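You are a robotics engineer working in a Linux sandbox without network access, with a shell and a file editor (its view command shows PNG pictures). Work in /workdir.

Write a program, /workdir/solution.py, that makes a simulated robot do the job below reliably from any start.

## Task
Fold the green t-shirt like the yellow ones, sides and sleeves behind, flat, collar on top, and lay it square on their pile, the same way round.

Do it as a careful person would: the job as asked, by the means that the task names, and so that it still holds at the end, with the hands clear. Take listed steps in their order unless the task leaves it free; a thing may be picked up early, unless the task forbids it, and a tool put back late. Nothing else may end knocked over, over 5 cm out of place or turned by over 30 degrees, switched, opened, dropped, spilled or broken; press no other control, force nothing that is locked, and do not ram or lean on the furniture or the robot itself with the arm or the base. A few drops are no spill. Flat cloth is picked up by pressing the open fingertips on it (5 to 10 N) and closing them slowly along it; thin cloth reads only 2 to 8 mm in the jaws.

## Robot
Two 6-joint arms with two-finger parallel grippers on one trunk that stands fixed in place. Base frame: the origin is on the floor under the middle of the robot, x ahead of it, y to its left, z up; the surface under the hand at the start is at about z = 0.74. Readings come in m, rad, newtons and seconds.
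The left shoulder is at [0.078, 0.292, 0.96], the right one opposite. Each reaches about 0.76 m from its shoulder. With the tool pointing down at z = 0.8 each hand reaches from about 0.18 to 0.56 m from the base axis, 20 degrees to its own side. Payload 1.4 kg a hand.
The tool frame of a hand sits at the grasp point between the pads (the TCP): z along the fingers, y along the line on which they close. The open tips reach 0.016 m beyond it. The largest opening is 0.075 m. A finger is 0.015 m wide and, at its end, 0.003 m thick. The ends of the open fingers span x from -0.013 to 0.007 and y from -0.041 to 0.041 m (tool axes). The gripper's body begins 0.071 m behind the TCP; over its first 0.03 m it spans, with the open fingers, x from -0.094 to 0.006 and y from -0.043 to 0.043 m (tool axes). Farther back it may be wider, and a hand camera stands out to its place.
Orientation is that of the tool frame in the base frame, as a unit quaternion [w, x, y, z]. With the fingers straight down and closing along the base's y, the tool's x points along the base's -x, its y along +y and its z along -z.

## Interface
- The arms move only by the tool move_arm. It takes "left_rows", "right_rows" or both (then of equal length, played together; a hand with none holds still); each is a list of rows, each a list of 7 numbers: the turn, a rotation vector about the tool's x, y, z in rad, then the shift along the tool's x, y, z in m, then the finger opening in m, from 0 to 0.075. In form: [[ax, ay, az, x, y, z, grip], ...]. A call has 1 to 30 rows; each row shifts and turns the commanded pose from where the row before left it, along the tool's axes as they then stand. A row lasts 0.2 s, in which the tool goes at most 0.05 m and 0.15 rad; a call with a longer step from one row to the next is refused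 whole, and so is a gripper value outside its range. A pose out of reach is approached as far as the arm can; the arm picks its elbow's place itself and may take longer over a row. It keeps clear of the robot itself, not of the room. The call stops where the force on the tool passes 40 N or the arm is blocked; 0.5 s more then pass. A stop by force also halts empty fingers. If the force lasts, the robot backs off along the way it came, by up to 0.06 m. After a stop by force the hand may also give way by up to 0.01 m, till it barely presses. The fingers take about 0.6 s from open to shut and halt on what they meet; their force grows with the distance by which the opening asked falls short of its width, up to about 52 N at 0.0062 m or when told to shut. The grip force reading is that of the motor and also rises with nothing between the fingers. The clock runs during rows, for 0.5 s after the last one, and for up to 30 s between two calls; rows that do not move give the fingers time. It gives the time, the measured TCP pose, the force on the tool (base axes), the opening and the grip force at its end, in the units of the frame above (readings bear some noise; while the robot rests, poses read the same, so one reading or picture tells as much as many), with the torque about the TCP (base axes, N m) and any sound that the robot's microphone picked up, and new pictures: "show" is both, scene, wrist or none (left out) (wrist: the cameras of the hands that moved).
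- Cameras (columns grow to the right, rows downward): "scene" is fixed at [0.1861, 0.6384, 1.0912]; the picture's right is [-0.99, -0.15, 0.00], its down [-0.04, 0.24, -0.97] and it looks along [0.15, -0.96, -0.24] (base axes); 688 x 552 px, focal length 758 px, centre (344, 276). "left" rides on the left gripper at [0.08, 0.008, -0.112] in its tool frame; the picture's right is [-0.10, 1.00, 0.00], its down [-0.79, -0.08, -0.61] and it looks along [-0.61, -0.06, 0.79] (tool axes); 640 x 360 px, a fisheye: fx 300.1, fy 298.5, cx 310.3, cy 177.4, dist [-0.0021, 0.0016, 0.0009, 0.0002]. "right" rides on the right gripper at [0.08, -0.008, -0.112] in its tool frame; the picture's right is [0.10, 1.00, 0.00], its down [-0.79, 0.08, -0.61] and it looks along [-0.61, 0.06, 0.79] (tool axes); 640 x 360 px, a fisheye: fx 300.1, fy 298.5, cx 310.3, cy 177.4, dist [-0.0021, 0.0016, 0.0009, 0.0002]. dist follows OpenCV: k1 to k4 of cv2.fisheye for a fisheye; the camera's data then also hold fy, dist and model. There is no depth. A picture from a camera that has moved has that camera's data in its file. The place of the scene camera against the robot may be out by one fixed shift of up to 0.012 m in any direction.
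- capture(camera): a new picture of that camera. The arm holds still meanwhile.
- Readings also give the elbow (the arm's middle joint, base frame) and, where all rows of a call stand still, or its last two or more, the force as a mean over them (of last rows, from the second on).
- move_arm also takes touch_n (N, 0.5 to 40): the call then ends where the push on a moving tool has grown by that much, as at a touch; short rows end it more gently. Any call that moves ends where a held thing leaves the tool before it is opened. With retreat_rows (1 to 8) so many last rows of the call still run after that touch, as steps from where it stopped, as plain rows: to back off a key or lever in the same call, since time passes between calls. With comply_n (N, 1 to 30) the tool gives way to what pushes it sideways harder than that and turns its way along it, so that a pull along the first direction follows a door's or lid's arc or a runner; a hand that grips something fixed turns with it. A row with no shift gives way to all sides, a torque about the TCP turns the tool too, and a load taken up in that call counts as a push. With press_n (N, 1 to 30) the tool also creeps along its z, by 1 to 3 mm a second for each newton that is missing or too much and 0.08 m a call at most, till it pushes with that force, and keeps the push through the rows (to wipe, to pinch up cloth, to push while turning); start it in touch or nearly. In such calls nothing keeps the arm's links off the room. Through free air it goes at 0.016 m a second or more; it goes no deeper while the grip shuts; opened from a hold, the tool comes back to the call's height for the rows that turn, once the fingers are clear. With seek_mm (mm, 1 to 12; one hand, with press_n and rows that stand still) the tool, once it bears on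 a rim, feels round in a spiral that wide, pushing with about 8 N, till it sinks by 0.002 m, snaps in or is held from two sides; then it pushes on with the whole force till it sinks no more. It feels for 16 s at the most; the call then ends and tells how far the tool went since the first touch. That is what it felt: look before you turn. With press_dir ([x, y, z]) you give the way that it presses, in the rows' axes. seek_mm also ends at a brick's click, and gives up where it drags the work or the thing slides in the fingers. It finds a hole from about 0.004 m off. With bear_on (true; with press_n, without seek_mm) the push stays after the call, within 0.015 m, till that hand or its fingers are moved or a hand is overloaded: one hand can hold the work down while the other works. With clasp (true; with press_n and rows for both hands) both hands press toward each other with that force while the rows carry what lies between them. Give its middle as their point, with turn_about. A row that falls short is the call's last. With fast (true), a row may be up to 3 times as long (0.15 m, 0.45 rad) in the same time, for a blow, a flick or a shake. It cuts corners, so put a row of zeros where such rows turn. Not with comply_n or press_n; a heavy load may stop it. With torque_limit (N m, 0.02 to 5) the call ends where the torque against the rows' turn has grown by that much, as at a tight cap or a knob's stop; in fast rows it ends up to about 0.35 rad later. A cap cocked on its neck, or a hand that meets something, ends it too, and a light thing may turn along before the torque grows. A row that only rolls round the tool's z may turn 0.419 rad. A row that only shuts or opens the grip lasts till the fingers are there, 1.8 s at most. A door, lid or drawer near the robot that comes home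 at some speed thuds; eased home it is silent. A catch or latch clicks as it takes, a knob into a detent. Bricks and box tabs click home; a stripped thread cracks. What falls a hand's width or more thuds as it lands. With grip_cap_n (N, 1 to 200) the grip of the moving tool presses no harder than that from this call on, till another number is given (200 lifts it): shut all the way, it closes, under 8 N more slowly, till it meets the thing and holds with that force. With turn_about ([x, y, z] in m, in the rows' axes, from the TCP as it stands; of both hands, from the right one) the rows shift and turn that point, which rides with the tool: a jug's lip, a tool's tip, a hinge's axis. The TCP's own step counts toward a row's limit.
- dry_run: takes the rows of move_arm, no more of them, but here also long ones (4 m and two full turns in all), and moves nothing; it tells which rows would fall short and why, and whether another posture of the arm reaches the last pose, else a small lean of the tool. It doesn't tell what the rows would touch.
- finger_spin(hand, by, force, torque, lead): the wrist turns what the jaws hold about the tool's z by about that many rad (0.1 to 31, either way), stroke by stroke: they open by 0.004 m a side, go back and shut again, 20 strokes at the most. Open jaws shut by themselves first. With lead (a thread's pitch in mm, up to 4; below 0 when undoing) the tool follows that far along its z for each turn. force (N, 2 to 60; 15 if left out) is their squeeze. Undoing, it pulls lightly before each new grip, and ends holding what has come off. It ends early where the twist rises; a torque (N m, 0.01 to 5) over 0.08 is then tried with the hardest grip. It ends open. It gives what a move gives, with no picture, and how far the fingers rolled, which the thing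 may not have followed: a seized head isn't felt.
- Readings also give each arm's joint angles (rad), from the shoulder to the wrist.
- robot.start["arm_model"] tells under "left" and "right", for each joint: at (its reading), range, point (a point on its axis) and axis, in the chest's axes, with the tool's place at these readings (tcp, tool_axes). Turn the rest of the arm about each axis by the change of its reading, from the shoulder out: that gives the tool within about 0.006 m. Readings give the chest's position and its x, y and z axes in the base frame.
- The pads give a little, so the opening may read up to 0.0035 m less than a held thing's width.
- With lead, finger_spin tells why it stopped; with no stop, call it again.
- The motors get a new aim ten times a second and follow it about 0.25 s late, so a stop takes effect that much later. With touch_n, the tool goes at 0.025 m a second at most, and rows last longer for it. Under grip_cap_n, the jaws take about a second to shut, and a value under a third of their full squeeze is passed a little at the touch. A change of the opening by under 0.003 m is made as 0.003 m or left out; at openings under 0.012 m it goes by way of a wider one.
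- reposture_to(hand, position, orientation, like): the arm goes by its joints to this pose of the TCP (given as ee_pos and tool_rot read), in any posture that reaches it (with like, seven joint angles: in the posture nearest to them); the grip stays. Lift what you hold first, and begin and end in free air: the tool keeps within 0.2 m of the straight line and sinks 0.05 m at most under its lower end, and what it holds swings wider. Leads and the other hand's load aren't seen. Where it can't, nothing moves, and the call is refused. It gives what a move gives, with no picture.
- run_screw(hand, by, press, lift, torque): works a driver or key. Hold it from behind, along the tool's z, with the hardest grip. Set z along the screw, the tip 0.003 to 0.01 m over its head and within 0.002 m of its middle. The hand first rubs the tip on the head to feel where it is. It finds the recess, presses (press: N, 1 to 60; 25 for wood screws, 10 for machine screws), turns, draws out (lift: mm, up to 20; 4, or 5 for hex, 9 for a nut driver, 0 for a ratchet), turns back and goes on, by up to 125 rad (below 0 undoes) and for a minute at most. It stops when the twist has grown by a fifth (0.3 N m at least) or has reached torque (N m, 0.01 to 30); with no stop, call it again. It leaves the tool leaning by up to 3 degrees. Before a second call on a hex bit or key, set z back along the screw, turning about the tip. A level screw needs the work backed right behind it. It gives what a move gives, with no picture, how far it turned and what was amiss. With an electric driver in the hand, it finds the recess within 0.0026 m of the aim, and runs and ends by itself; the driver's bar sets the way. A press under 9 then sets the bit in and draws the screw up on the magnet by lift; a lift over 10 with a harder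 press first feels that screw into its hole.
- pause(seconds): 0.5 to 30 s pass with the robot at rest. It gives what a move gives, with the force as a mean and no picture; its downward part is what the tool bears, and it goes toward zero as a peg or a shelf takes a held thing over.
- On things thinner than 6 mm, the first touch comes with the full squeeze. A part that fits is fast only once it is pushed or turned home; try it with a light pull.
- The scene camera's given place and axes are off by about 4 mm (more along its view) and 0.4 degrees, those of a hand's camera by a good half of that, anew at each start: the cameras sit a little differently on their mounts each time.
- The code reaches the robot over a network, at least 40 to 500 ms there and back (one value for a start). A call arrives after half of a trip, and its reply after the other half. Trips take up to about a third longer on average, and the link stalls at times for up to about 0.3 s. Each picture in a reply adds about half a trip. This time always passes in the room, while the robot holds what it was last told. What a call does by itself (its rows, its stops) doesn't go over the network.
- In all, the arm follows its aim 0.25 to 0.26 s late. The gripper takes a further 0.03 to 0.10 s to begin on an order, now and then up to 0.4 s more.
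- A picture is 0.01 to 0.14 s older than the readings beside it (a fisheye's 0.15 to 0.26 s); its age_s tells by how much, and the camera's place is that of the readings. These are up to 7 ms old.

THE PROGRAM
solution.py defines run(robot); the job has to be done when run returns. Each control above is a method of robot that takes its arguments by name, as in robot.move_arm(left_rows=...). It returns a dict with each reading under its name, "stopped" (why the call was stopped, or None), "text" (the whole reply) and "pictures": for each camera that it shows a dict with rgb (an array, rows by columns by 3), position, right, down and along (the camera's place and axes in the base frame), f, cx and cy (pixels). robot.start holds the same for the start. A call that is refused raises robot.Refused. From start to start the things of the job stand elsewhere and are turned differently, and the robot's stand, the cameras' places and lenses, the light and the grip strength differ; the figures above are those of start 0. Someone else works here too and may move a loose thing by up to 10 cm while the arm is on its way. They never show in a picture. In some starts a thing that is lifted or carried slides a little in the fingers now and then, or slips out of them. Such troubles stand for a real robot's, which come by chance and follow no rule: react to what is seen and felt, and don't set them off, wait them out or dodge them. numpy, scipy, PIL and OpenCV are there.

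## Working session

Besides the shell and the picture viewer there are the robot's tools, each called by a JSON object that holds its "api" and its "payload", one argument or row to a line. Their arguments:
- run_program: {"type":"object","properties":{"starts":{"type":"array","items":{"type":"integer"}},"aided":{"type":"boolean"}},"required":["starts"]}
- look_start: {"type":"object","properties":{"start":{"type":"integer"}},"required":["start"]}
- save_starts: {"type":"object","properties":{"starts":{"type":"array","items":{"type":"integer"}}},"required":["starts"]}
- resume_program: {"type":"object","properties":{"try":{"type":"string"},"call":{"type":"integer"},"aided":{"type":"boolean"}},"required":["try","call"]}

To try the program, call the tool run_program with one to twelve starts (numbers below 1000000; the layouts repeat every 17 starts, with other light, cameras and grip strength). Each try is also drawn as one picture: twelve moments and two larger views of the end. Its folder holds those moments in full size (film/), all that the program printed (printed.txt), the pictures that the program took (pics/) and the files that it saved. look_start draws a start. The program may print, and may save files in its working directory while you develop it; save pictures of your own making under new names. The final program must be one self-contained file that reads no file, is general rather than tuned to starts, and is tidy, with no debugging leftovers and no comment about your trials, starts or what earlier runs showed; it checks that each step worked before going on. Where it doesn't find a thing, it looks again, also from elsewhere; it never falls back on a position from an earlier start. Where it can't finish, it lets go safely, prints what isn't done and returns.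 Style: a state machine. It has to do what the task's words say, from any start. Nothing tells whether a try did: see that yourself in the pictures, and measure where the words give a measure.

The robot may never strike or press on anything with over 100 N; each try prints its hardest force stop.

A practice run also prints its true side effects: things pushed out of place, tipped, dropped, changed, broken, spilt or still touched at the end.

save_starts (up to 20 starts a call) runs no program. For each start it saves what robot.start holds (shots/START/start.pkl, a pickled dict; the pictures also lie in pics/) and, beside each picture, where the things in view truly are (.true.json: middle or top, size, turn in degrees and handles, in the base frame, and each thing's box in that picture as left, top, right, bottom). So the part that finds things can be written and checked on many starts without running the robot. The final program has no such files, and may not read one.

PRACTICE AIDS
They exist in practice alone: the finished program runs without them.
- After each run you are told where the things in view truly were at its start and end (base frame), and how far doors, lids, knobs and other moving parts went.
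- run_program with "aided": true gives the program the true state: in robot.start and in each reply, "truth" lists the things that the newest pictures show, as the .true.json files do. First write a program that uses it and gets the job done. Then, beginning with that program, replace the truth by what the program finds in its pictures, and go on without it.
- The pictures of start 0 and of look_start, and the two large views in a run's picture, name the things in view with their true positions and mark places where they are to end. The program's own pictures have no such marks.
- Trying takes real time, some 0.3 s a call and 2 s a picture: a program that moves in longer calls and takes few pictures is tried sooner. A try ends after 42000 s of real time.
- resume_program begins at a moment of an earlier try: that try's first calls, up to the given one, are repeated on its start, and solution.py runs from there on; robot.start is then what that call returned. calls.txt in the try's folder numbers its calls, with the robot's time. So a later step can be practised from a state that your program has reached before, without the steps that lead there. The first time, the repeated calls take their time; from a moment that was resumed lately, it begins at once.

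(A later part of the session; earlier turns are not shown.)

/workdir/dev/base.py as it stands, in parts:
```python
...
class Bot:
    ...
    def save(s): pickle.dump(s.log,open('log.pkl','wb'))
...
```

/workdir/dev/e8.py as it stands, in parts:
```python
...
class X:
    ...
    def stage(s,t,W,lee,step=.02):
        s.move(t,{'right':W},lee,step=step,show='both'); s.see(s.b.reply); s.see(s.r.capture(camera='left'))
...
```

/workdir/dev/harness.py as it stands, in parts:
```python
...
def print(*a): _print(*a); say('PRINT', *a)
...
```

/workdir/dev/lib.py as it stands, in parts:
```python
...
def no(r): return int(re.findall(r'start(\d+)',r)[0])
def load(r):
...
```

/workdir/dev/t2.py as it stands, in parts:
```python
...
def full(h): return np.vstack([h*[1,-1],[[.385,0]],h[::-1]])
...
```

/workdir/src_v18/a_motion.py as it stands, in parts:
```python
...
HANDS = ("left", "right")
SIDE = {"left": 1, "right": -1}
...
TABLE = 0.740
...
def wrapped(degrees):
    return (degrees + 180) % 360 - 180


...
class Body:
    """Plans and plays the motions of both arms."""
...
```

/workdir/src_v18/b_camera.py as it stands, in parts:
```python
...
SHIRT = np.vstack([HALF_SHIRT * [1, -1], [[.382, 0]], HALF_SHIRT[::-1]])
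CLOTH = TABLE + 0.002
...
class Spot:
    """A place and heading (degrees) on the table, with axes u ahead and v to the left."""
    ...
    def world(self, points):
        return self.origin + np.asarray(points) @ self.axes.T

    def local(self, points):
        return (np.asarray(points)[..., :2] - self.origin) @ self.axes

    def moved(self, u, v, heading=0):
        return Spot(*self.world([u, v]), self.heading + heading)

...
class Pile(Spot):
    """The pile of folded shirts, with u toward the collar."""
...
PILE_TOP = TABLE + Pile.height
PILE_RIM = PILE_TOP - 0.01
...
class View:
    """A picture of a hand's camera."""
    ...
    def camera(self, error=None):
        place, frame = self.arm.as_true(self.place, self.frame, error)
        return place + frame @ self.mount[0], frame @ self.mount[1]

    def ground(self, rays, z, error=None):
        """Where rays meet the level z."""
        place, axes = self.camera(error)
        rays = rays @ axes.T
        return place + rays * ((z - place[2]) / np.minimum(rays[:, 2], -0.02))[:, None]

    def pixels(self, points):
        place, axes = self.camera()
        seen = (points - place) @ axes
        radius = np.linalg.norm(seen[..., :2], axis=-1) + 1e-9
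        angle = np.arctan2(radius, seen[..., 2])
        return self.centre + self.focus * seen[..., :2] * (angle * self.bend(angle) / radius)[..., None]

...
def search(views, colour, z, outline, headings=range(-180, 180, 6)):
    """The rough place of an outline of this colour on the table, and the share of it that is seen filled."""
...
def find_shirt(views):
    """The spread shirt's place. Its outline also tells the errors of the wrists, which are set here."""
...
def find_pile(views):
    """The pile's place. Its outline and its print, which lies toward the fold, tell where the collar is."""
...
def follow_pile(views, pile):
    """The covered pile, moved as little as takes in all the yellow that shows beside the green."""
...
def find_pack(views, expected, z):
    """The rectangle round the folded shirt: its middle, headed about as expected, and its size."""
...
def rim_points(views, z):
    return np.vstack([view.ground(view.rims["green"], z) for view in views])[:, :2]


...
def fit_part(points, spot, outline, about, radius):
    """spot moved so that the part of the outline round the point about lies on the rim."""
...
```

{"api": "run_program", "payload": {
  "starts": [10819,10838,10857,10875,10893,10913,10924,10945,10952,10980,10985,11009],
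  "aided": false
}}

```text
start 10819: the program ran to its end; ended at 197 s after 91 calls; force stops 0; side effects: none; picture: runs/033_start10819/film.png
truly, at the start (base frame, m): green t-shirt middle [0.439, 0.062, 0.742], its own corners (two of the hem, then the upper outer ends) [[0.318, -0.161, 0.742], [0.19, 0.112, 0.742], [0.433, 0.314, 0.743], [0.629, -0.103, 0.743]], the middle of its top edge [0.602, 0.139, 0.742], 100% lying open; folded yellow t-shirt middle [0.379, -0.352, 0.77], turned -63.0 degrees; folded yellow t-shirt middle [0.381, -0.344, 0.75], turned -65.0 degrees
truly, at the end (base frame, m): green t-shirt middle [0.366, -0.36, 0.794], its own corners (two of the hem, then the upper outer ends) [[0.423, -0.298, 0.79], [0.446, -0.353, 0.79], [0.384, -0.396, 0.789], [0.403, -0.329, 0.79]], the middle of its top edge [0.459, -0.33, 0.782], 28% lying open; folded yellow t-shirt middle [0.379, -0.352, 0.77], turned -63.0 degrees; folded yellow t-shirt middle [0.381, -0.344, 0.75], turned -65.0 degrees
Done: the folded shirt lies square on the pile. It measures 17.5 by 18.8 cm; its edges are up to 2.0 cm off the pile's.

start 10838: the program ran to its end; ended at 178 s after 89 calls; force stops 0; side effects: none; picture: runs/033_start10838/film.png
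truly, at the start (base frame, m): green t-shirt middle [0.528, 0.131, 0.742], its own corners (two of the hem, then the upper outer ends) [[0.356, -0.057, 0.742], [0.297, 0.239, 0.742], [0.582, 0.377, 0.743], [0.672, -0.075, 0.743]], the middle of its top edge [0.704, 0.167, 0.742], 100% lying open; folded yellow t-shirt middle [0.39, -0.283, 0.77], turned -69.0 degrees; folded yellow t-shirt middle [0.392, -0.273, 0.75], turned -72.0 degrees
truly, at the end (base frame, m): green t-shirt middle [0.386, -0.285, 0.795], its own corners (two of the hem, then the upper outer ends) [[0.458, -0.266, 0.793], [0.464, -0.276, 0.8], [0.418, -0.338, 0.791], [0.424, -0.274, 0.794]], the middle of its top edge [0.479, -0.262, 0.798], 28% lying open; folded yellow t-shirt middle [0.39, -0.283, 0.77], turned -69.0 degrees; folded yellow t-shirt middle [0.392, -0.273, 0.75], turned -72.0 degrees
Done: the folded shirt lies square on the pile. It measures 18.4 by 18.4 cm; its edges are up to 1.1 cm off the pile's.

start 10857: the program ran to its end; ended at 175 s after 82 calls; force stops 0; side effects: none; picture: runs/033_start10857/film.png
truly, at the start (base frame, m): green t-shirt middle [0.474, -0.097, 0.742], its own corners (two of the hem, then the upper outer ends) [[0.296, -0.279, 0.742], [0.247, 0.018, 0.742], [0.536, 0.146, 0.743], [0.611, -0.308, 0.743]], the middle of its top edge [0.651, -0.068, 0.742], 100% lying open; folded yellow t-shirt middle [0.362, -0.458, 0.77], turned -125.0 degrees; folded yellow t-shirt middle [0.363, -0.454, 0.75], turned -128.0 degrees
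truly, at the end (base frame, m): green t-shirt middle [0.347, -0.458, 0.794], its own corners (two of the hem, then the upper outer ends) [[0.423, -0.483, 0.79], [0.394, -0.518, 0.793], [0.348, -0.458, 0.786], [0.384, -0.424, 0.797]], the middle of its top edge [0.421, -0.529, 0.782], 32% lying open; folded yellow t-shirt middle [0.362, -0.458, 0.77], turned -125.0 degrees; folded yellow t-shirt middle [0.363, -0.454, 0.75], turned -128.0 degrees
Not done: the folded shirt lies on the pile, but does not match it. It measures 21.3 by 19.2 cm; its edges are up to 2.0 cm off the pile's.

start 10875: the program ran to its end; ended at 182 s after 94 calls; force stops 0; side effects: none; picture: runs/033_start10875/film.png
truly, at the start (base frame, m): green t-shirt middle [0.449, -0.06, 0.742], its own corners (two of the hem, then the upper outer ends) [[0.257, -0.227, 0.742], [0.232, 0.073, 0.742], [0.53, 0.178, 0.743], [0.569, -0.281, 0.743]], the middle of its top edge [0.628, -0.045, 0.742], 100% lying open; folded yellow t-shirt middle [0.306, -0.401, 0.77], turned -78.0 degrees; folded yellow t-shirt middle [0.31, -0.392, 0.75], turned -80.0 degrees
truly, at the end (base frame, m): green t-shirt middle [0.294, -0.399, 0.793], its own corners (two of the hem, then the upper outer ends) [[0.378, -0.364, 0.79], [0.39, -0.403, 0.791], [0.309, -0.381, 0.785], [0.304, -0.42, 0.793]], the middle of its top edge [0.382, -0.383, 0.787], 26% lying open; folded yellow t-shirt middle [0.306, -0.401, 0.77], turned -78.0 degrees; folded yellow t-shirt middle [0.31, -0.392, 0.75], turned -80.0 degrees
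Done: the folded shirt lies square on the pile. It measures 17.2 by 18.0 cm; its edges are up to 1.7 cm off the pile's.

start 10893: the program ran to its end; ended at 158 s after 82 calls; force stops 0; side effects: none; picture: runs/033_start10893/film.png
truly, at the start (base frame, m): green t-shirt middle [0.501, -0.027, 0.742], its own corners (two of the hem, then the upper outer ends) [[0.343, -0.227, 0.742], [0.263, 0.064, 0.742], [0.536, 0.222, 0.743], [0.66, -0.222, 0.743]], the middle of its top edge [0.674, 0.021, 0.742], 100% lying open; folded yellow t-shirt middle [0.437, -0.449, 0.77], turned -77.0 degrees; folded yellow t-shirt middle [0.441, -0.439, 0.75], turned -79.0 degrees
truly, at the end (base frame, m): green t-shirt middle [0.429, -0.446, 0.795], its own corners (two of the hem, then the upper outer ends) [[0.503, -0.406, 0.791], [0.503, -0.461, 0.791], [0.462, -0.424, 0.792], [0.419, -0.412, 0.789]], the middle of its top edge [0.529, -0.433, 0.782], 28% lying open; folded yellow t-shirt middle [0.437, -0.449, 0.77], turned -77.0 degrees; folded yellow t-shirt middle [0.441, -0.439, 0.75], turned -79.0 degrees
Done: the folded shirt lies square on the pile. It measures 19.0 by 19.0 cm; its edges are up to 0.8 cm off the pile's.

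start 10913: the program ran to its end; ended at 175 s after 94 calls; force stops 0; side effects: none; picture: runs/033_start10913/film.png
truly, at the start (base frame, m): green t-shirt middle [0.512, -0.011, 0.742], its own corners (two of the hem, then the upper outer ends) [[0.324, -0.182, 0.742], [0.292, 0.118, 0.742], [0.588, 0.229, 0.743], [0.636, -0.229, 0.743]], the middle of its top edge [0.691, 0.008, 0.742], 100% lying open; folded yellow t-shirt middle [0.476, -0.484, 0.77], turned -94.0 degrees; folded yellow t-shirt middle [0.481, -0.48, 0.75], turned -97.0 degrees
truly, at the end (base frame, m): green t-shirt middle [0.448, -0.483, 0.792], its own corners (two of the hem, then the upper outer ends) [[0.533, -0.469, 0.79], [0.525, -0.53, 0.79], [0.479, -0.486, 0.786], [0.454, -0.426, 0.79]], the middle of its top edge [0.545, -0.489, 0.783], 32% lying open; folded yellow t-shirt middle [0.457, -0.492, 0.77], turned -97.0 degrees; folded yellow t-shirt middle [0.481, -0.48, 0.75], turned -97.0 degrees
Not done: the folded shirt lies on the pile, but does not match it. It measures 21.2 by 19.2 cm; its edges are up to 2.2 cm off the pile's.

start 10924: the program ran to its end; ended at 179 s after 88 calls; force stops 0; side effects: none; picture: runs/033_start10924/film.png
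truly, at the start (base frame, m): green t-shirt middle [0.559, 0.112, 0.742], its own corners (two of the hem, then the upper outer ends) [[0.447, -0.116, 0.742], [0.308, 0.152, 0.743], [0.543, 0.363, 0.743], [0.755, -0.045, 0.743]], the middle of its top edge [0.719, 0.195, 0.742], 100% lying open; folded yellow t-shirt middle [0.418, -0.289, 0.77], turned -110.0 degrees; folded yellow t-shirt middle [0.421, -0.287, 0.75], turned -113.0 degrees
truly, at the end (base frame, m): green t-shirt middle [0.409, -0.288, 0.796], its own corners (two of the hem, then the upper outer ends) [[0.482, -0.297, 0.79], [0.475, -0.337, 0.791], [0.415, -0.289, 0.785], [0.406, -0.276, 0.807]], the middle of its top edge [0.497, -0.324, 0.785], 28% lying open; folded yellow t-shirt middle [0.418, -0.289, 0.77], turned -110.0 degrees; folded yellow t-shirt middle [0.421, -0.287, 0.75], turned -113.0 degrees
Done: the folded shirt lies square on the pile. It measures 19.7 by 18.6 cm; its edges are up to 1.5 cm off the pile's.

start 10945: the program ran to its end; ended at 167 s after 82 calls; force stops 0; side effects: none; picture: runs/033_start10945/film.png
truly, at the start (base frame, m): green t-shirt middle [0.423, 0.011, 0.742], its own corners (two of the hem, then the upper outer ends) [[0.19, -0.091, 0.742], [0.256, 0.203, 0.742], [0.572, 0.214, 0.743], [0.471, -0.236, 0.743]], the middle of its top edge [0.598, -0.028, 0.742], 100% lying open; folded yellow t-shirt middle [0.488, -0.454, 0.77], turned -114.0 degrees; folded yellow t-shirt middle [0.49, -0.452, 0.75], turned -116.0 degrees
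truly, at the end (base frame, m): green t-shirt middle [0.471, -0.446, 0.794], its own corners (two of the hem, then the upper outer ends) [[0.565, -0.469, 0.791], [0.548, -0.486, 0.789], [0.474, -0.409, 0.79], [0.488, -0.481, 0.795]], the middle of its top edge [0.554, -0.485, 0.792], 26% lying open; folded yellow t-shirt middle [0.488, -0.454, 0.77], turned -114.0 degrees; folded yellow t-shirt middle [0.49, -0.452, 0.75], turned -116.0 degrees
Done: the folded shirt lies square on the pile. It measures 17.7 by 19.1 cm; its edges are up to 1.9 cm off the pile's.

start 10952: the program ran to its end; ended at 149 s after 82 calls; force stops 0; side effects: none; picture: runs/033_start10952/film.png
truly, at the start (base frame, m): green t-shirt middle [0.407, 0.011, 0.742], its own corners (two of the hem, then the upper outer ends) [[0.191, -0.124, 0.742], [0.214, 0.176, 0.742], [0.525, 0.233, 0.743], [0.49, -0.226, 0.743]], the middle of its top edge [0.586, -0.003, 0.742], 100% lying open; folded yellow t-shirt middle [0.327, -0.398, 0.77], turned -76.0 degrees; folded yellow t-shirt middle [0.331, -0.388, 0.75], turned -79.0 degrees
truly, at the end (base frame, m): green t-shirt middle [0.318, -0.391, 0.793], its own corners (two of the hem, then the upper outer ends) [[0.392, -0.34, 0.791], [0.4, -0.388, 0.79], [0.336, -0.362, 0.786], [0.317, -0.401, 0.791]], the middle of its top edge [0.415, -0.371, 0.785], 28% lying open; folded yellow t-shirt middle [0.327, -0.398, 0.77], turned -76.0 degrees; folded yellow t-shirt middle [0.331, -0.388, 0.75], turned -79.0 degrees
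Done: the folded shirt lies square on the pile. It measures 18.7 by 19.3 cm; its edges are up to 0.9 cm off the pile's.

start 10980: the program ran to its end; ended at 183 s after 85 calls; force stops 0; side effects: none; picture: runs/033_start10980/film.png
truly, at the start (base frame, m): green t-shirt middle [0.419, 0.014, 0.742], its own corners (two of the hem, then the upper outer ends) [[0.204, -0.122, 0.742], [0.225, 0.178, 0.743], [0.536, 0.236, 0.743], [0.504, -0.223, 0.743]], the middle of its top edge [0.598, 0.001, 0.742], 100% lying open; folded yellow t-shirt middle [0.39, -0.432, 0.77], turned -53.0 degrees; folded yellow t-shirt middle [0.39, -0.43, 0.75], turned -56.0 degrees
truly, at the end (base frame, m): green t-shirt middle [0.386, -0.431, 0.793], its own corners (two of the hem, then the upper outer ends) [[0.432, -0.378, 0.789], [0.455, -0.402, 0.79], [0.384, -0.388, 0.789], [0.436, -0.418, 0.794]], the middle of its top edge [0.473, -0.384, 0.782], 29% lying open; folded yellow t-shirt middle [0.39, -0.432, 0.77], turned -53.0 degrees; folded yellow t-shirt middle [0.39, -0.43, 0.75], turned -56.0 degrees
Done: the folded shirt lies square on the pile. It measures 18.8 by 20.0 cm; its edges are up to 0.9 cm off the pile's.

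start 10985: the program ran to its end; ended at 149 s after 82 calls; force stops 0; side effects: none; picture: runs/033_start10985/film.png
truly, at the start (base frame, m): green t-shirt middle [0.45, 0.024, 0.742], its own corners (two of the hem, then the upper outer ends) [[0.278, -0.163, 0.742], [0.22, 0.132, 0.742], [0.505, 0.269, 0.743], [0.593, -0.183, 0.743]], the middle of its top edge [0.626, 0.059, 0.742], 100% lying open; folded yellow t-shirt middle [0.494, -0.439, 0.77], turned -79.0 degrees; folded yellow t-shirt middle [0.498, -0.43, 0.75], turned -82.0 degrees
truly, at the end (base frame, m): green t-shirt middle [0.485, -0.433, 0.793], its own corners (two of the hem, then the upper outer ends) [[0.548, -0.386, 0.801], [0.571, -0.425, 0.79], [0.524, -0.467, 0.79], [0.5, -0.471, 0.802]], the middle of its top edge [0.573, -0.406, 0.788], 27% lying open; folded yellow t-shirt middle [0.494, -0.439, 0.77], turned -79.0 degrees; folded yellow t-shirt middle [0.498, -0.43, 0.75], turned -82.0 degrees
Done: the folded shirt lies square on the pile. It measures 17.6 by 18.7 cm; its edges are up to 1.2 cm off the pile's.

start 11009: the program ran to its end; ended at 154 s after 82 calls; force stops 0; side effects: none; picture: runs/033_start11009/film.png
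truly, at the start (base frame, m): green t-shirt middle [0.559, 0.112, 0.742], its own corners (two of the hem, then the upper outer ends) [[0.447, -0.116, 0.742], [0.308, 0.152, 0.743], [0.543, 0.363, 0.743], [0.755, -0.046, 0.743]], the middle of its top edge [0.719, 0.195, 0.742], 100% lying open; folded yellow t-shirt middle [0.418, -0.289, 0.77], turned -110.0 degrees; folded yellow t-shirt middle [0.421, -0.287, 0.75], turned -113.0 degrees
truly, at the end (base frame, m): green t-shirt middle [0.409, -0.292, 0.792], its own corners (two of the hem, then the upper outer ends) [[0.485, -0.295, 0.79], [0.464, -0.335, 0.79], [0.44, -0.293, 0.785], [0.431, -0.291, 0.8]], the middle of its top edge [0.506, -0.335, 0.782], 33% lying open; folded yellow t-shirt middle [0.418, -0.289, 0.77], turned -110.0 degrees; folded yellow t-shirt middle [0.421, -0.287, 0.75], turned -113.0 degrees
Done: the folded shirt lies square on the pile. It measures 20.4 by 19.7 cm; its edges are up to 1.4 cm off the pile's.
```

```bash
cd /workdir
python dev/fin.py 033 all; for s in 10857 10913 11009; do ls runs/033_start$s/pics | grep png | tr '\n' ' '; echo; done
```

```text
000_left.png 000_right.png 000_scene.png 002_left.png 002_right.png 005_right.png 007_right.png 010_left.png 010_right.png 013_left.png 013_right.png 021_left.png 021_right.png 024_left.png 024_right.png 034_left.png 034_right.png 037_left.png 037_right.png 047_left.png 047_right.png 050_left.png 050_right.png 052_left.png 052_right.png 065_right.png 067_right.png 070_right.png 072_right.png 075_right.png 087_right.png 090_right.png 092_right.png 101_right.png 104_right.png 
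000_left.png 000_right.png 000_scene.png 002_left.png 002_right.png 004_right.png 007_right.png 010_left.png 010_right.png 012_left.png 012_right.png 020_left.png 020_right.png 023_left.png 023_right.png 034_left.png 034_right.png 037_left.png 037_right.png 047_left.png 047_right.png 050_left.png 050_right.png 052_left.png 052_right.png 064_right.png 067_right.png 069_right.png 072_right.png 074_right.png 087_right.png 090_right.png 092_right.png 102_right.png 104_right.png 106_right.png 116_right.png 118_right.png 
000_left.png 000_right.png 000_scene.png 002_left.png 002_right.png 004_right.png 007_right.png 010_left.png 010_right.png 012_left.png 012_right.png 020_left.png 020_right.png 023_left.png 023_right.png 033_left.png 033_right.png 036_left.png 036_right.png 047_left.png 047_right.png 049_left.png 049_right.png 052_left.png 052_right.png 064_right.png 066_right.png 069_right.png 071_right.png 074_right.png 086_right.png 088_right.png 091_right.png 100_right.png 102_right.png 
```

View /workdir/dev/v.png

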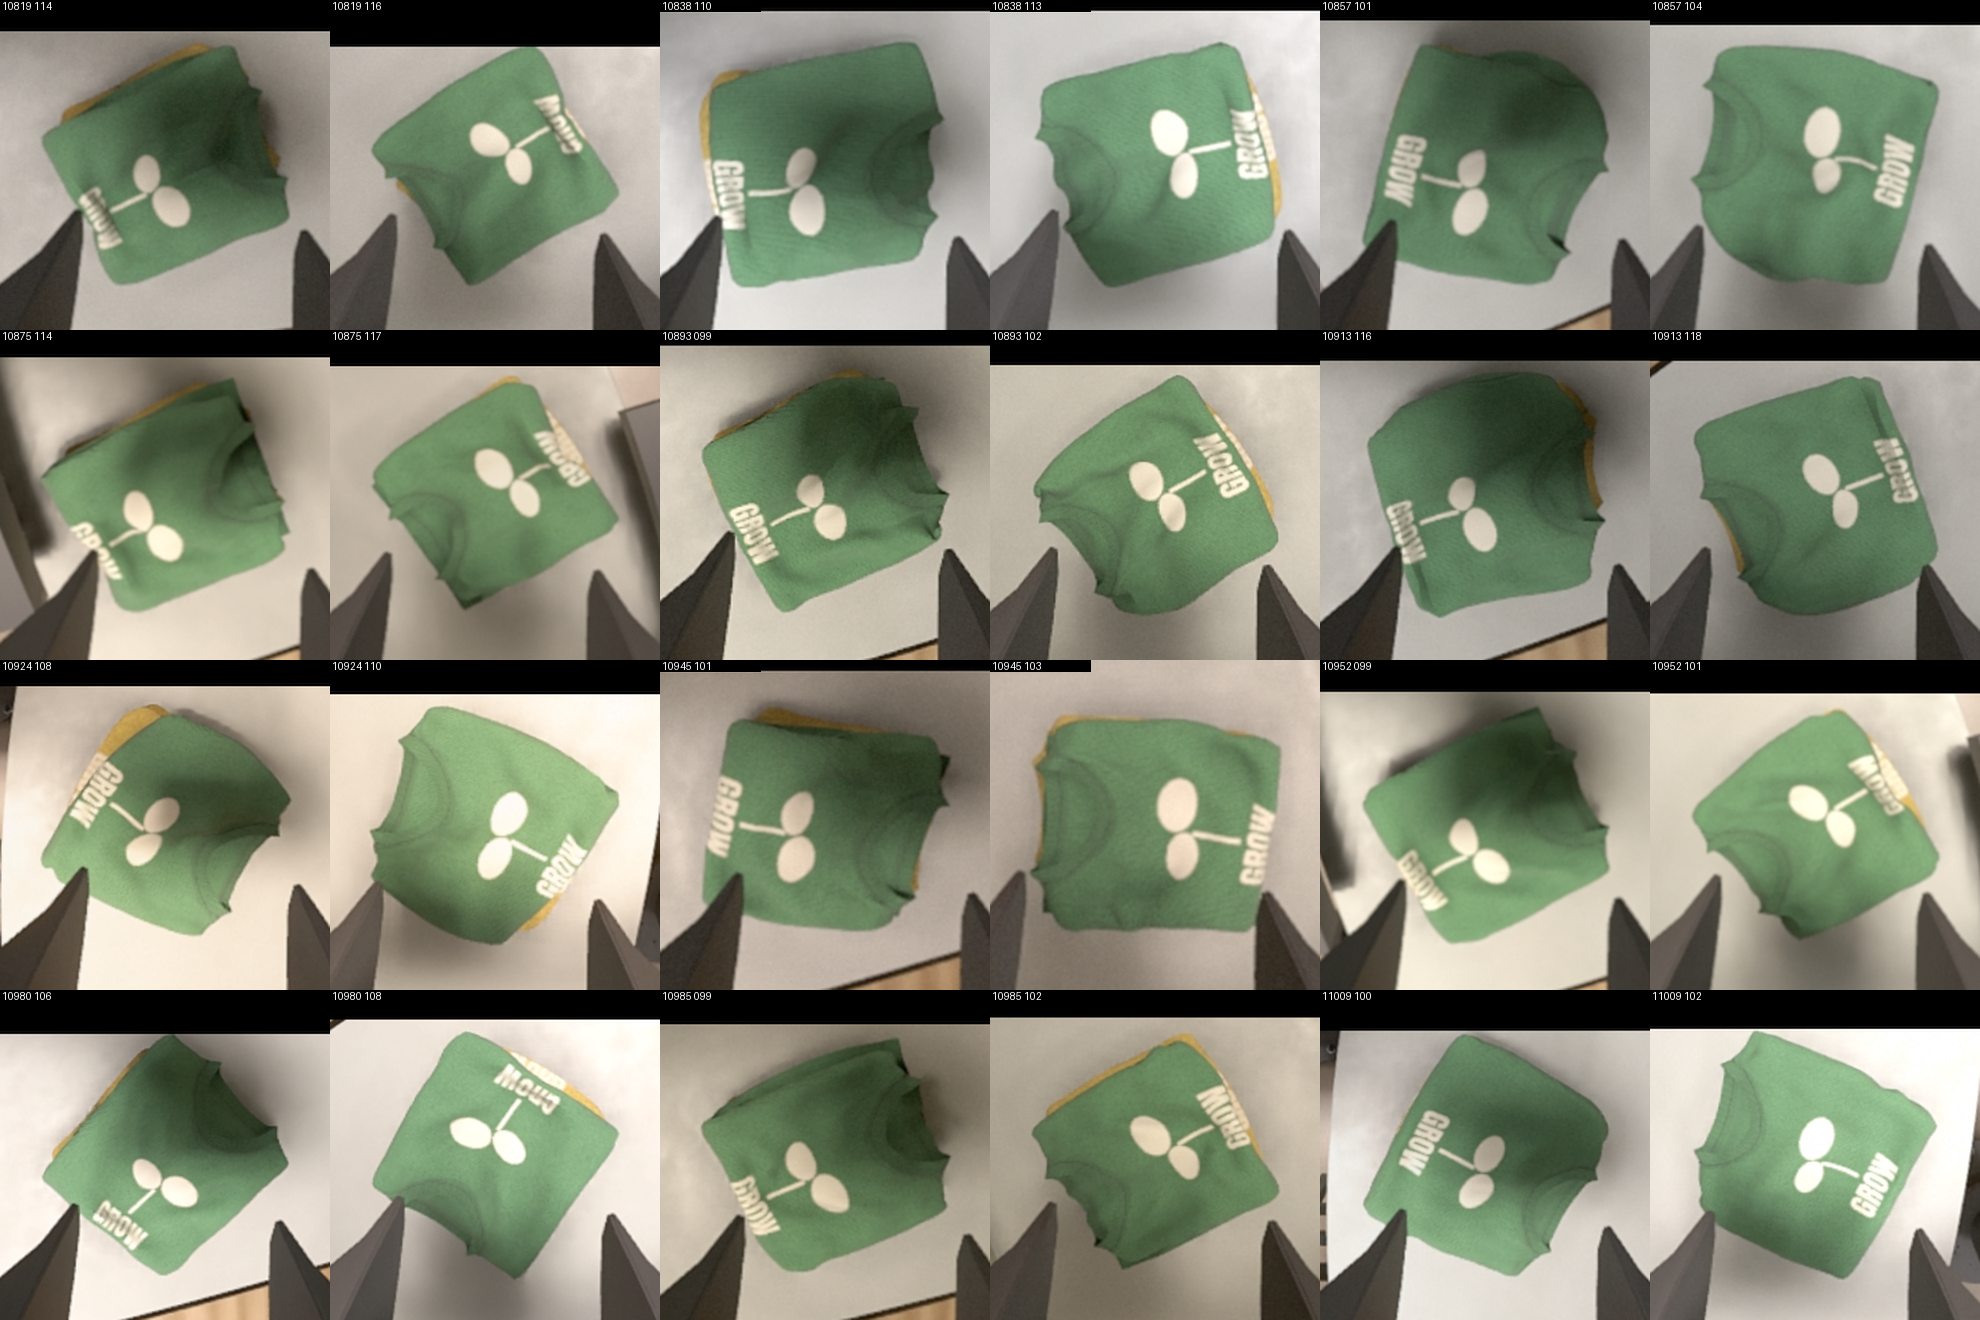

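```bash
cd /workdir/dev; cat > lib2.py <<'E'
# views from the pics/ of a run of the final build
from lib import *
import json
from PIL import Image
def runs2(pre,starts='all'):
    return [r for p in pre.split(',') for r in sorted(glob.glob(f'/workdir/runs/{p}_*'),key=no) if starts=='all' or str(no(r)) in starts.split(',')]
def load2(r):
    class R: start=pickle.load(open(f'/workdir/shots/{no(r)%17}/start.pkl','rb'))
    b=Body(R); M={h:View(b,h,R.start['pictures'][h]).mount for h in HANDS}; G=[]
    for f in sorted(glob.glob(r+'/pics/*.json')):
        n,h=os.path.basename(f)[:-5].split('_')[:2]
        if h not in HANDS: continue
        p=json.load(open(f)); p['file']=f[:-4]+'png'; p['n']=int(n)
        if G and h=='right' and list(G[-1])==['left'] and G[-1]['left']['n']==int(n): G[-1][h]=p
        else: G.append({h:p})
    def V(g,opening):
        out=[]
        for h,p in g.items():
            p=dict(p,rgb=np.array(Image.open(p['file']).convert('RGB')),position=np.array(p['position']))
            ax=Rotation.from_matrix(np.array([p['right'],p['down'],p['along']]).T).as_matrix(); fr=ax@M[h][1].T; q=Rotation.from_matrix(fr).as_quat()
            b.reply={h+'_ee_pos':p['position']-fr@M[h][0],h+'_tool_rot':[q[3],*q[:3]],h+'_gripper_width':opening}; out.append(View(b,h,p))
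        return out
    high=lambda g:all(p['position'][2]>1.0 for p in g.values())
    over=[g for g in G[2:] if len(g)==2 and high(g)]; rounds=[g for g in G if len(g)==1 and high(g)]
    if not os.path.exists(r+'/cal2.pkl'):
        S=find_shirt(V(G[0],.075)+V(G[1],.075)+V(over[0],.02)); Q=find_pile(V(rounds[2],.075)+V(rounds[3],.075))
        pickle.dump(({h:b.arms[h].error for h in HANDS},[*S.origin,S.heading],[*Q.origin,Q.heading]),open(r+'/cal2.pkl','wb'))
    E,S,Q=pickle.load(open(r+'/cal2.pkl','rb'))
    for h in HANDS: b.arms[h].error=E[h]
    return dict(G=G,V=V,over=over,rounds=[rounds[i:i+2] for i in range(0,len(rounds)-1,2)],shirt=Spot(*S),pile=Pile(*Q),b=b)
def topview(V,F,z,NU,NV,res=.0011):
    P=F.world(np.dstack(np.mgrid[NU//2:-NU//2:-1,NV//2:-NV//2:-1])*res); P=np.dstack([P,P[...,0]*0+z]); im=np.zeros((NU,NV,3),np.uint8); best=np.full((NU,NV),-9.)
    for v in V:
        uv=v.pixels(P).astype(np.float32); i=cv2.remap(v.picture['rgb'],uv[...,0],uv[...,1],cv2.INTER_CUBIC)
        sc=cv2.remap(v.clear.astype(np.uint8),uv[...,0],uv[...,1],cv2.INTER_NEAREST)-np.linalg.norm(P-v.camera()[0],axis=-1); m=sc>best; im[m]=i[m]; best[m]=sc[m]
    im=(255*(im/255)**.75).astype(np.uint8)
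    for s in (-.09,.09): im[::4,int(NV//2-s/res)]=(0,0,255)
    return im
def strip_of(D):
    n=D['rounds'][1][0]['right']['n']; g=[g for g in D['over'] if g['right']['n']<n][-1]; V=D['V'](g,.02); out=np.clip(SHIRT,[-1,-.085],[1,.085])
    rough,_=search(V,'green',CLOTH,out,np.arange(-30,31,3)); return V,fit_part(rim_points(V,CLOTH),rough,out,[.2,0],.3)
E
cat > c45.py <<'E'
from lib2 import *
# widths at each stage; with IMG=1 also top views
ims=[]
for r in runs2(sys.argv[1],sys.argv[2]):
    D=load2(r); V,S=strip_of(D)
    P=np.vstack([p[SIDE[v.hand]*p[:,1]>0] for v in V for p in [S.local(rim_points([v],TABLE+.01))]])
    prof=[[np.percentile(k*P[(abs(P[:,0]-u)<.02)&(k*P[:,1]>.04)&(abs(P[:,1])<.2),1],80)*1000 if ((abs(P[:,0]-u)<.02)&(k*P[:,1]>.04)&(abs(P[:,1])<.2)).any() else 0 for u in (.03,.1,.17,.23,.29,.34)] for k in (1,-1)]
    row=[topview(V,S.moved(.2,0),TABLE+.01,400,260)]; txt=''
    for j,pair in enumerate(D['rounds'][2:]):
        W=D['V'](pair[0],.075)+D['V'](pair[1],.075); z=TABLE+.01+.041*(j>0); K,size=find_pack(W,D['pile'] if j else S.moved(.08,0,180),z); txt+=f' {size[1]*1000:.0f}x{size[0]*1000:.0f}'
        if j<2 or j==len(D['rounds'])-3: row.append(topview(W,K,z,400,260))
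    print(no(r),'L%2d'%(no(r)%17),'left',np.round(prof[0]).astype(int),'right',np.round(prof[1]).astype(int),'sum',np.sum(prof,0).round().astype(int),txt,flush=True)
    cv2.putText(row[0],str(no(r)),(2,12),0,.45,(255,0,255),1); ims.append(np.hstack((row+[row[0]*0])[:4]))
if os.environ.get('IMG'):
    ims+=[ims[0]*0]*(len(ims)%2); Image.fromarray(np.vstack([np.hstack(ims[i:i+2]) for i in range(0,len(ims),2)])).save('v.png')
E
export OMP_NUM_THREADS=1; (python c45.py 032 all > /tmp/o1 2>&1 & python c45.py 033 all > /tmp/o2 2>&1; wait); cat /tmp/o1 /tmp/o2; IMG=1 python c45.py 032,033 10754,10857,10913,11009,10875,10952 >/dev/null
```

```text
10608 L 0 left [78 86 87 87 86 84] right [80 84 87 86 86 81] sum [159 170 174 174 172 165]  178x190 182x182 181x186
10626 L 1 left [82 85 89 91 87 80] right [80 84 88 87 90 91] sum [162 169 177 179 178 171]  183x199 188x184 183x192
10644 L 2 left [81 88 93 95 95 89] right [84 91 93 93 92 90] sum [165 179 187 188 187 179]  184x207 182x191 181x189
10662 L 3 left [88 87 88 89 87 79] right [79 88 88 87 85 80] sum [167 174 176 176 172 159]  185x195 183x171 183x190
10680 L 4 left [79 82 82 83 84 78] right [81 85 87 84 82 79] sum [160 167 169 168 166 157]  177x208 177x186 172x192
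10698 L 5 left [82 85 86 87 87 84] right [79 85 88 87 85 80] sum [160 170 174 174 172 164]  184x204 189x193 185x194
10716 L 6 left [82 87 88 89 87 83] right [78 88 90 88 88 83] sum [160 175 178 177 175 166]  182x206 186x188 189x195
10735 L 8 left [77 83 87 88 86 81] right [78 85 85 85 88 87] sum [155 168 173 173 174 168]  189x197 189x200 188x196
10754 L10 left [88 88 93 94 91 87] right [83 88 91 91 91 87] sum [171 177 184 185 182 174]  195x192 200x172 203x209
10775 L14 left [82 87 87 85 83 84] right [75 81 83 85 86 84] sum [157 168 170 170 169 168]  177x198 179x188 179x193
10793 L15 left [77 83 88 88 86 80] right [78 82 86 87 88 87] sum [155 164 174 175 174 167]  174x178 173x170 171x188
10809 L14 left [87 86 90 90 89 89] right [82 92 93 89 87 83] sum [169 179 183 179 176 171]  189x200 194x183 196x188
10819 L 7 left [85 93 94 90 90 88] right [86 92 92 91 91 90] sum [171 184 185 182 181 178]  184x202 172x189 175x188
10838 L 9 left [69 73 84 89 93 95] right [78 80 87 91 93 93] sum [147 153 171 180 186 187]  197x196 186x178 183x183
10857 L11 left [86 88 91 92 91 83] right [80 87 92 91 95 90] sum [167 175 183 183 186 172]  198x206 211x181 213x192
10875 L12 left [78 79 81 81 82 80] right [77 83 85 85 81 76] sum [155 163 165 166 163 156]  169x189 168x173 171x185 171x180
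10893 L13 left [79 87 89 89 88 86] right [83 88 89 89 89 85] sum [162 175 178 178 177 171]  186x195 189x193 188x190
10913 L16 left [79 83 87 87 89 87] right [77 82 84 84 90 88] sum [156 166 171 171 178 175]  200x201 207x169 208x190 210x190
10924 L10 left [77 85 92 93 88 83] right [81 76 88 89 90 89] sum [157 162 180 181 178 172]  187x192 197x176 196x187
10945 L14 left [68 76 80 82 82 79] right [77 81 78 75 72 73] sum [146 156 158 157 154 152]  171x194 173x186 177x190
10952 L 4 left [88 88 90 93 90 85] right [87 90 92 90 89 85] sum [175 178 182 184 178 170]  188x199 190x183 186x194
10980 L15 left [80 85 94 94 90 85] right [81 85 89 89 91 90] sum [161 170 183 183 181 176]  191x209 184x193 186x198
10985 L 3 left [83 84 88 90 87 84] right [81 89 88 86 84 82] sum [164 173 176 175 171 166]  180x192 178x187 174x187
11009 L10 left [87 89 96 96 93 89] right [81 88 91 90 91 90] sum [167 177 186 186 184 179]  204x195 203x178 202x196
```

View /workdir/dev/v.png

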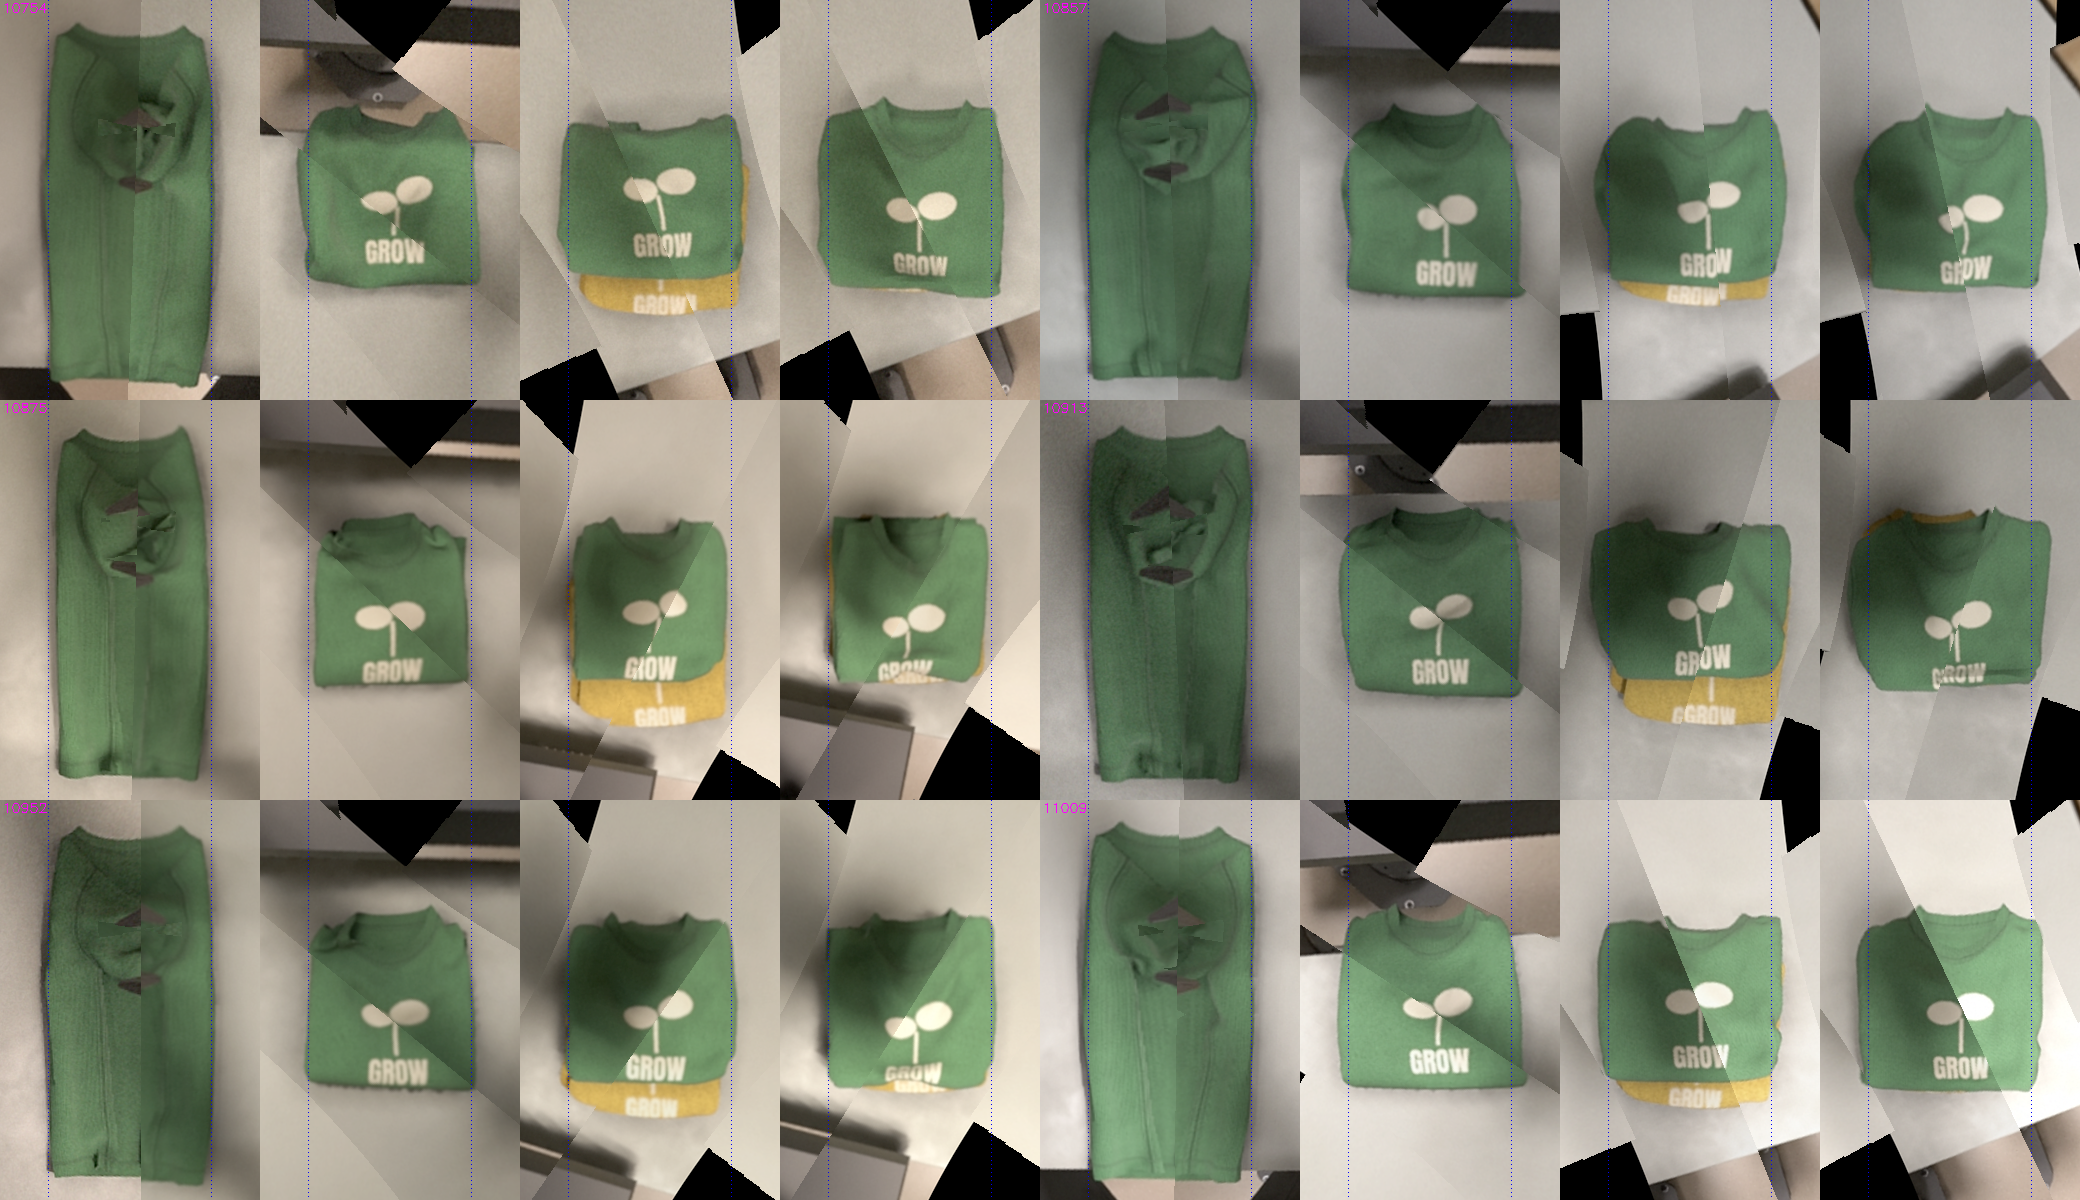

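```bash
cd /workdir/dev
cat > c46.py <<'E'
from lib2 import *
for r in runs2(sys.argv[1],sys.argv[2]):
    D=load2(r); Q0=Q=D['pile']; txt=''
    for pair in D['rounds'][3:]:
        W=D['V'](pair[0],.075)+D['V'](pair[1],.075); K,size=find_pack(W,Q,PILE_TOP+.01); Q=follow_pile(W,Q)
        P=Q0.local(np.vstack([v.ground(v.rims['under green'],PILE_RIM) for v in W])); P=P[(abs(P[:,1])<.05)&(P[:,0]<0)&(P[:,0]>-.16)]
        txt+=' > %3.0f %3.0f %3.0f (%3.0fx%3.0f) pile %s y%s'%(*Q.local(K.origin)*1000,wrapped(K.heading-Q.heading),*size*1000,(Q0.local(Q.origin)*1000).round().astype(int),int(np.median(P[:,0])*1000) if len(P) else '-')
    print('L%2d'%(no(r)%17),no(r),txt,flush=True)
E
export OMP_NUM_THREADS=1; (python c46.py 032 all > /tmp/o1 2>&1 & python c46.py 033 all > /tmp/o2 2>&1; wait); cat /tmp/o1 /tmp/o2 | sort
```

```text
L 0 10608  >  27  20   9 (182x182) pile [-2 -1] y-77 >  -2  -1  -1 (185x181) pile [-2  1] y-
L 1 10626  >  28  12   6 (184x188) pile [-1 -1] y-79 >   4  -2  -3 (192x182) pile [-1  1] y-93
L 2 10644  >  33   5   5 (191x182) pile [-4  0] y-80 >   3   2  -3 (189x181) pile [-4  0] y-
L 3 10662  >  38  12   3 (171x183) pile [-10  -1] y-87 >   2   1  -1 (188x183) pile [-10  -1] y-104
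L 3 10985  >  36  -5  -3 (187x178) pile [-5  0] y-78 >   1   8   1 (186x176) pile [-5 -1] y-
L 4 10680  >  25   6  10 (186x177) pile [-2  3] y-88 >   5  -1  -0 (192x172) pile [-2  3] y-
L 4 10952  >  31  -1   4 (183x190) pile [-2  3] y-77 >   3   0   1 (190x186) pile [-2  3] y-
L 5 10698  >  25   7   4 (193x189) pile [-1 -3] y-81 >  -1  -4  -2 (194x185) pile [1 2] y-
L 6 10716  >  27  -8   3 (188x186) pile [-5  4] y-81 >   6   3   3 (196x189) pile [-5  4] y-
L 7 10819  >  34   6   3 (189x172) pile [-6 -5] y-82 >  -9 -13  -3 (188x175) pile [-4  6] y-
L 8 10735  >  27  18   9 (200x189) pile [ 0 -3] y-78 >  -3   4  -0 (196x186) pile [ 0 -3] y-
L 9 10838  >  27  10   5 (178x186) pile [-2  1] y-76 >   3   0  -1 (183x184) pile [-2  1] y-94
L10 10754  >  26  14   3 (172x200) pile [-3  4] y-80 >   4   1   2 (211x204) pile [-3  4] y-
L10 10924  >  27  20   5 (176x197) pile [0 3] y-77 >  -2  -3  -2 (185x197) pile [0 3] y-97
L10 11009  >  17  13   5 (178x203) pile [-1  0] y-93 >   1  -2   0 (196x202) pile [-1  0] y-
L11 10857  >  13  12   6 (181x211) pile [-2  1] y-94 >  -1  -1  -1 (190x212) pile [-2  1] y-
L12 10875  >  41  -1  -2 (173x168) pile [-1  1] y-75 >   8   3   3 (184x170) pile [-1  1] y-94 >  -6  -0  -1 (180x172) pile [-1  1] y-
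L13 10893  >  32  17   9 (193x189) pile [-1 -1] y-80 >   2   1  -2 (189x187) pile [-1 -1] y-
L14 10775  >  13  17   7 (188x179) pile [-3 -3] y-96 >  -8  -7   1 (192x180) pile [-3  6] y-
L14 10809  >  19  14   7 (183x194) pile [-1 -1] y-80 >  -4   1  -0 (189x196) pile [-1 -1] y-
L14 10945  >  16  21   9 (186x173) pile [0 0] y-80 > -11  -2   2 (190x177) pile [0 6] y-
L15 10793  >  41   5  -5 (170x173) pile [-4 -3] y-80 >   5  -8  -1 (186x171) pile [-3 -1] y-99
L15 10980  >  30   5   3 (193x184) pile [-4 -2] y-81 >   7  -0  -1 (198x186) pile [-4 -2] y-100
L16 10913  >  40  15   2 (169x207) pile [-18  -7] y-97 >   2   9   2 (190x208) pile [-18  -7] y- > -13  -5  -1 (192x212) pile [-8  1] y-
```

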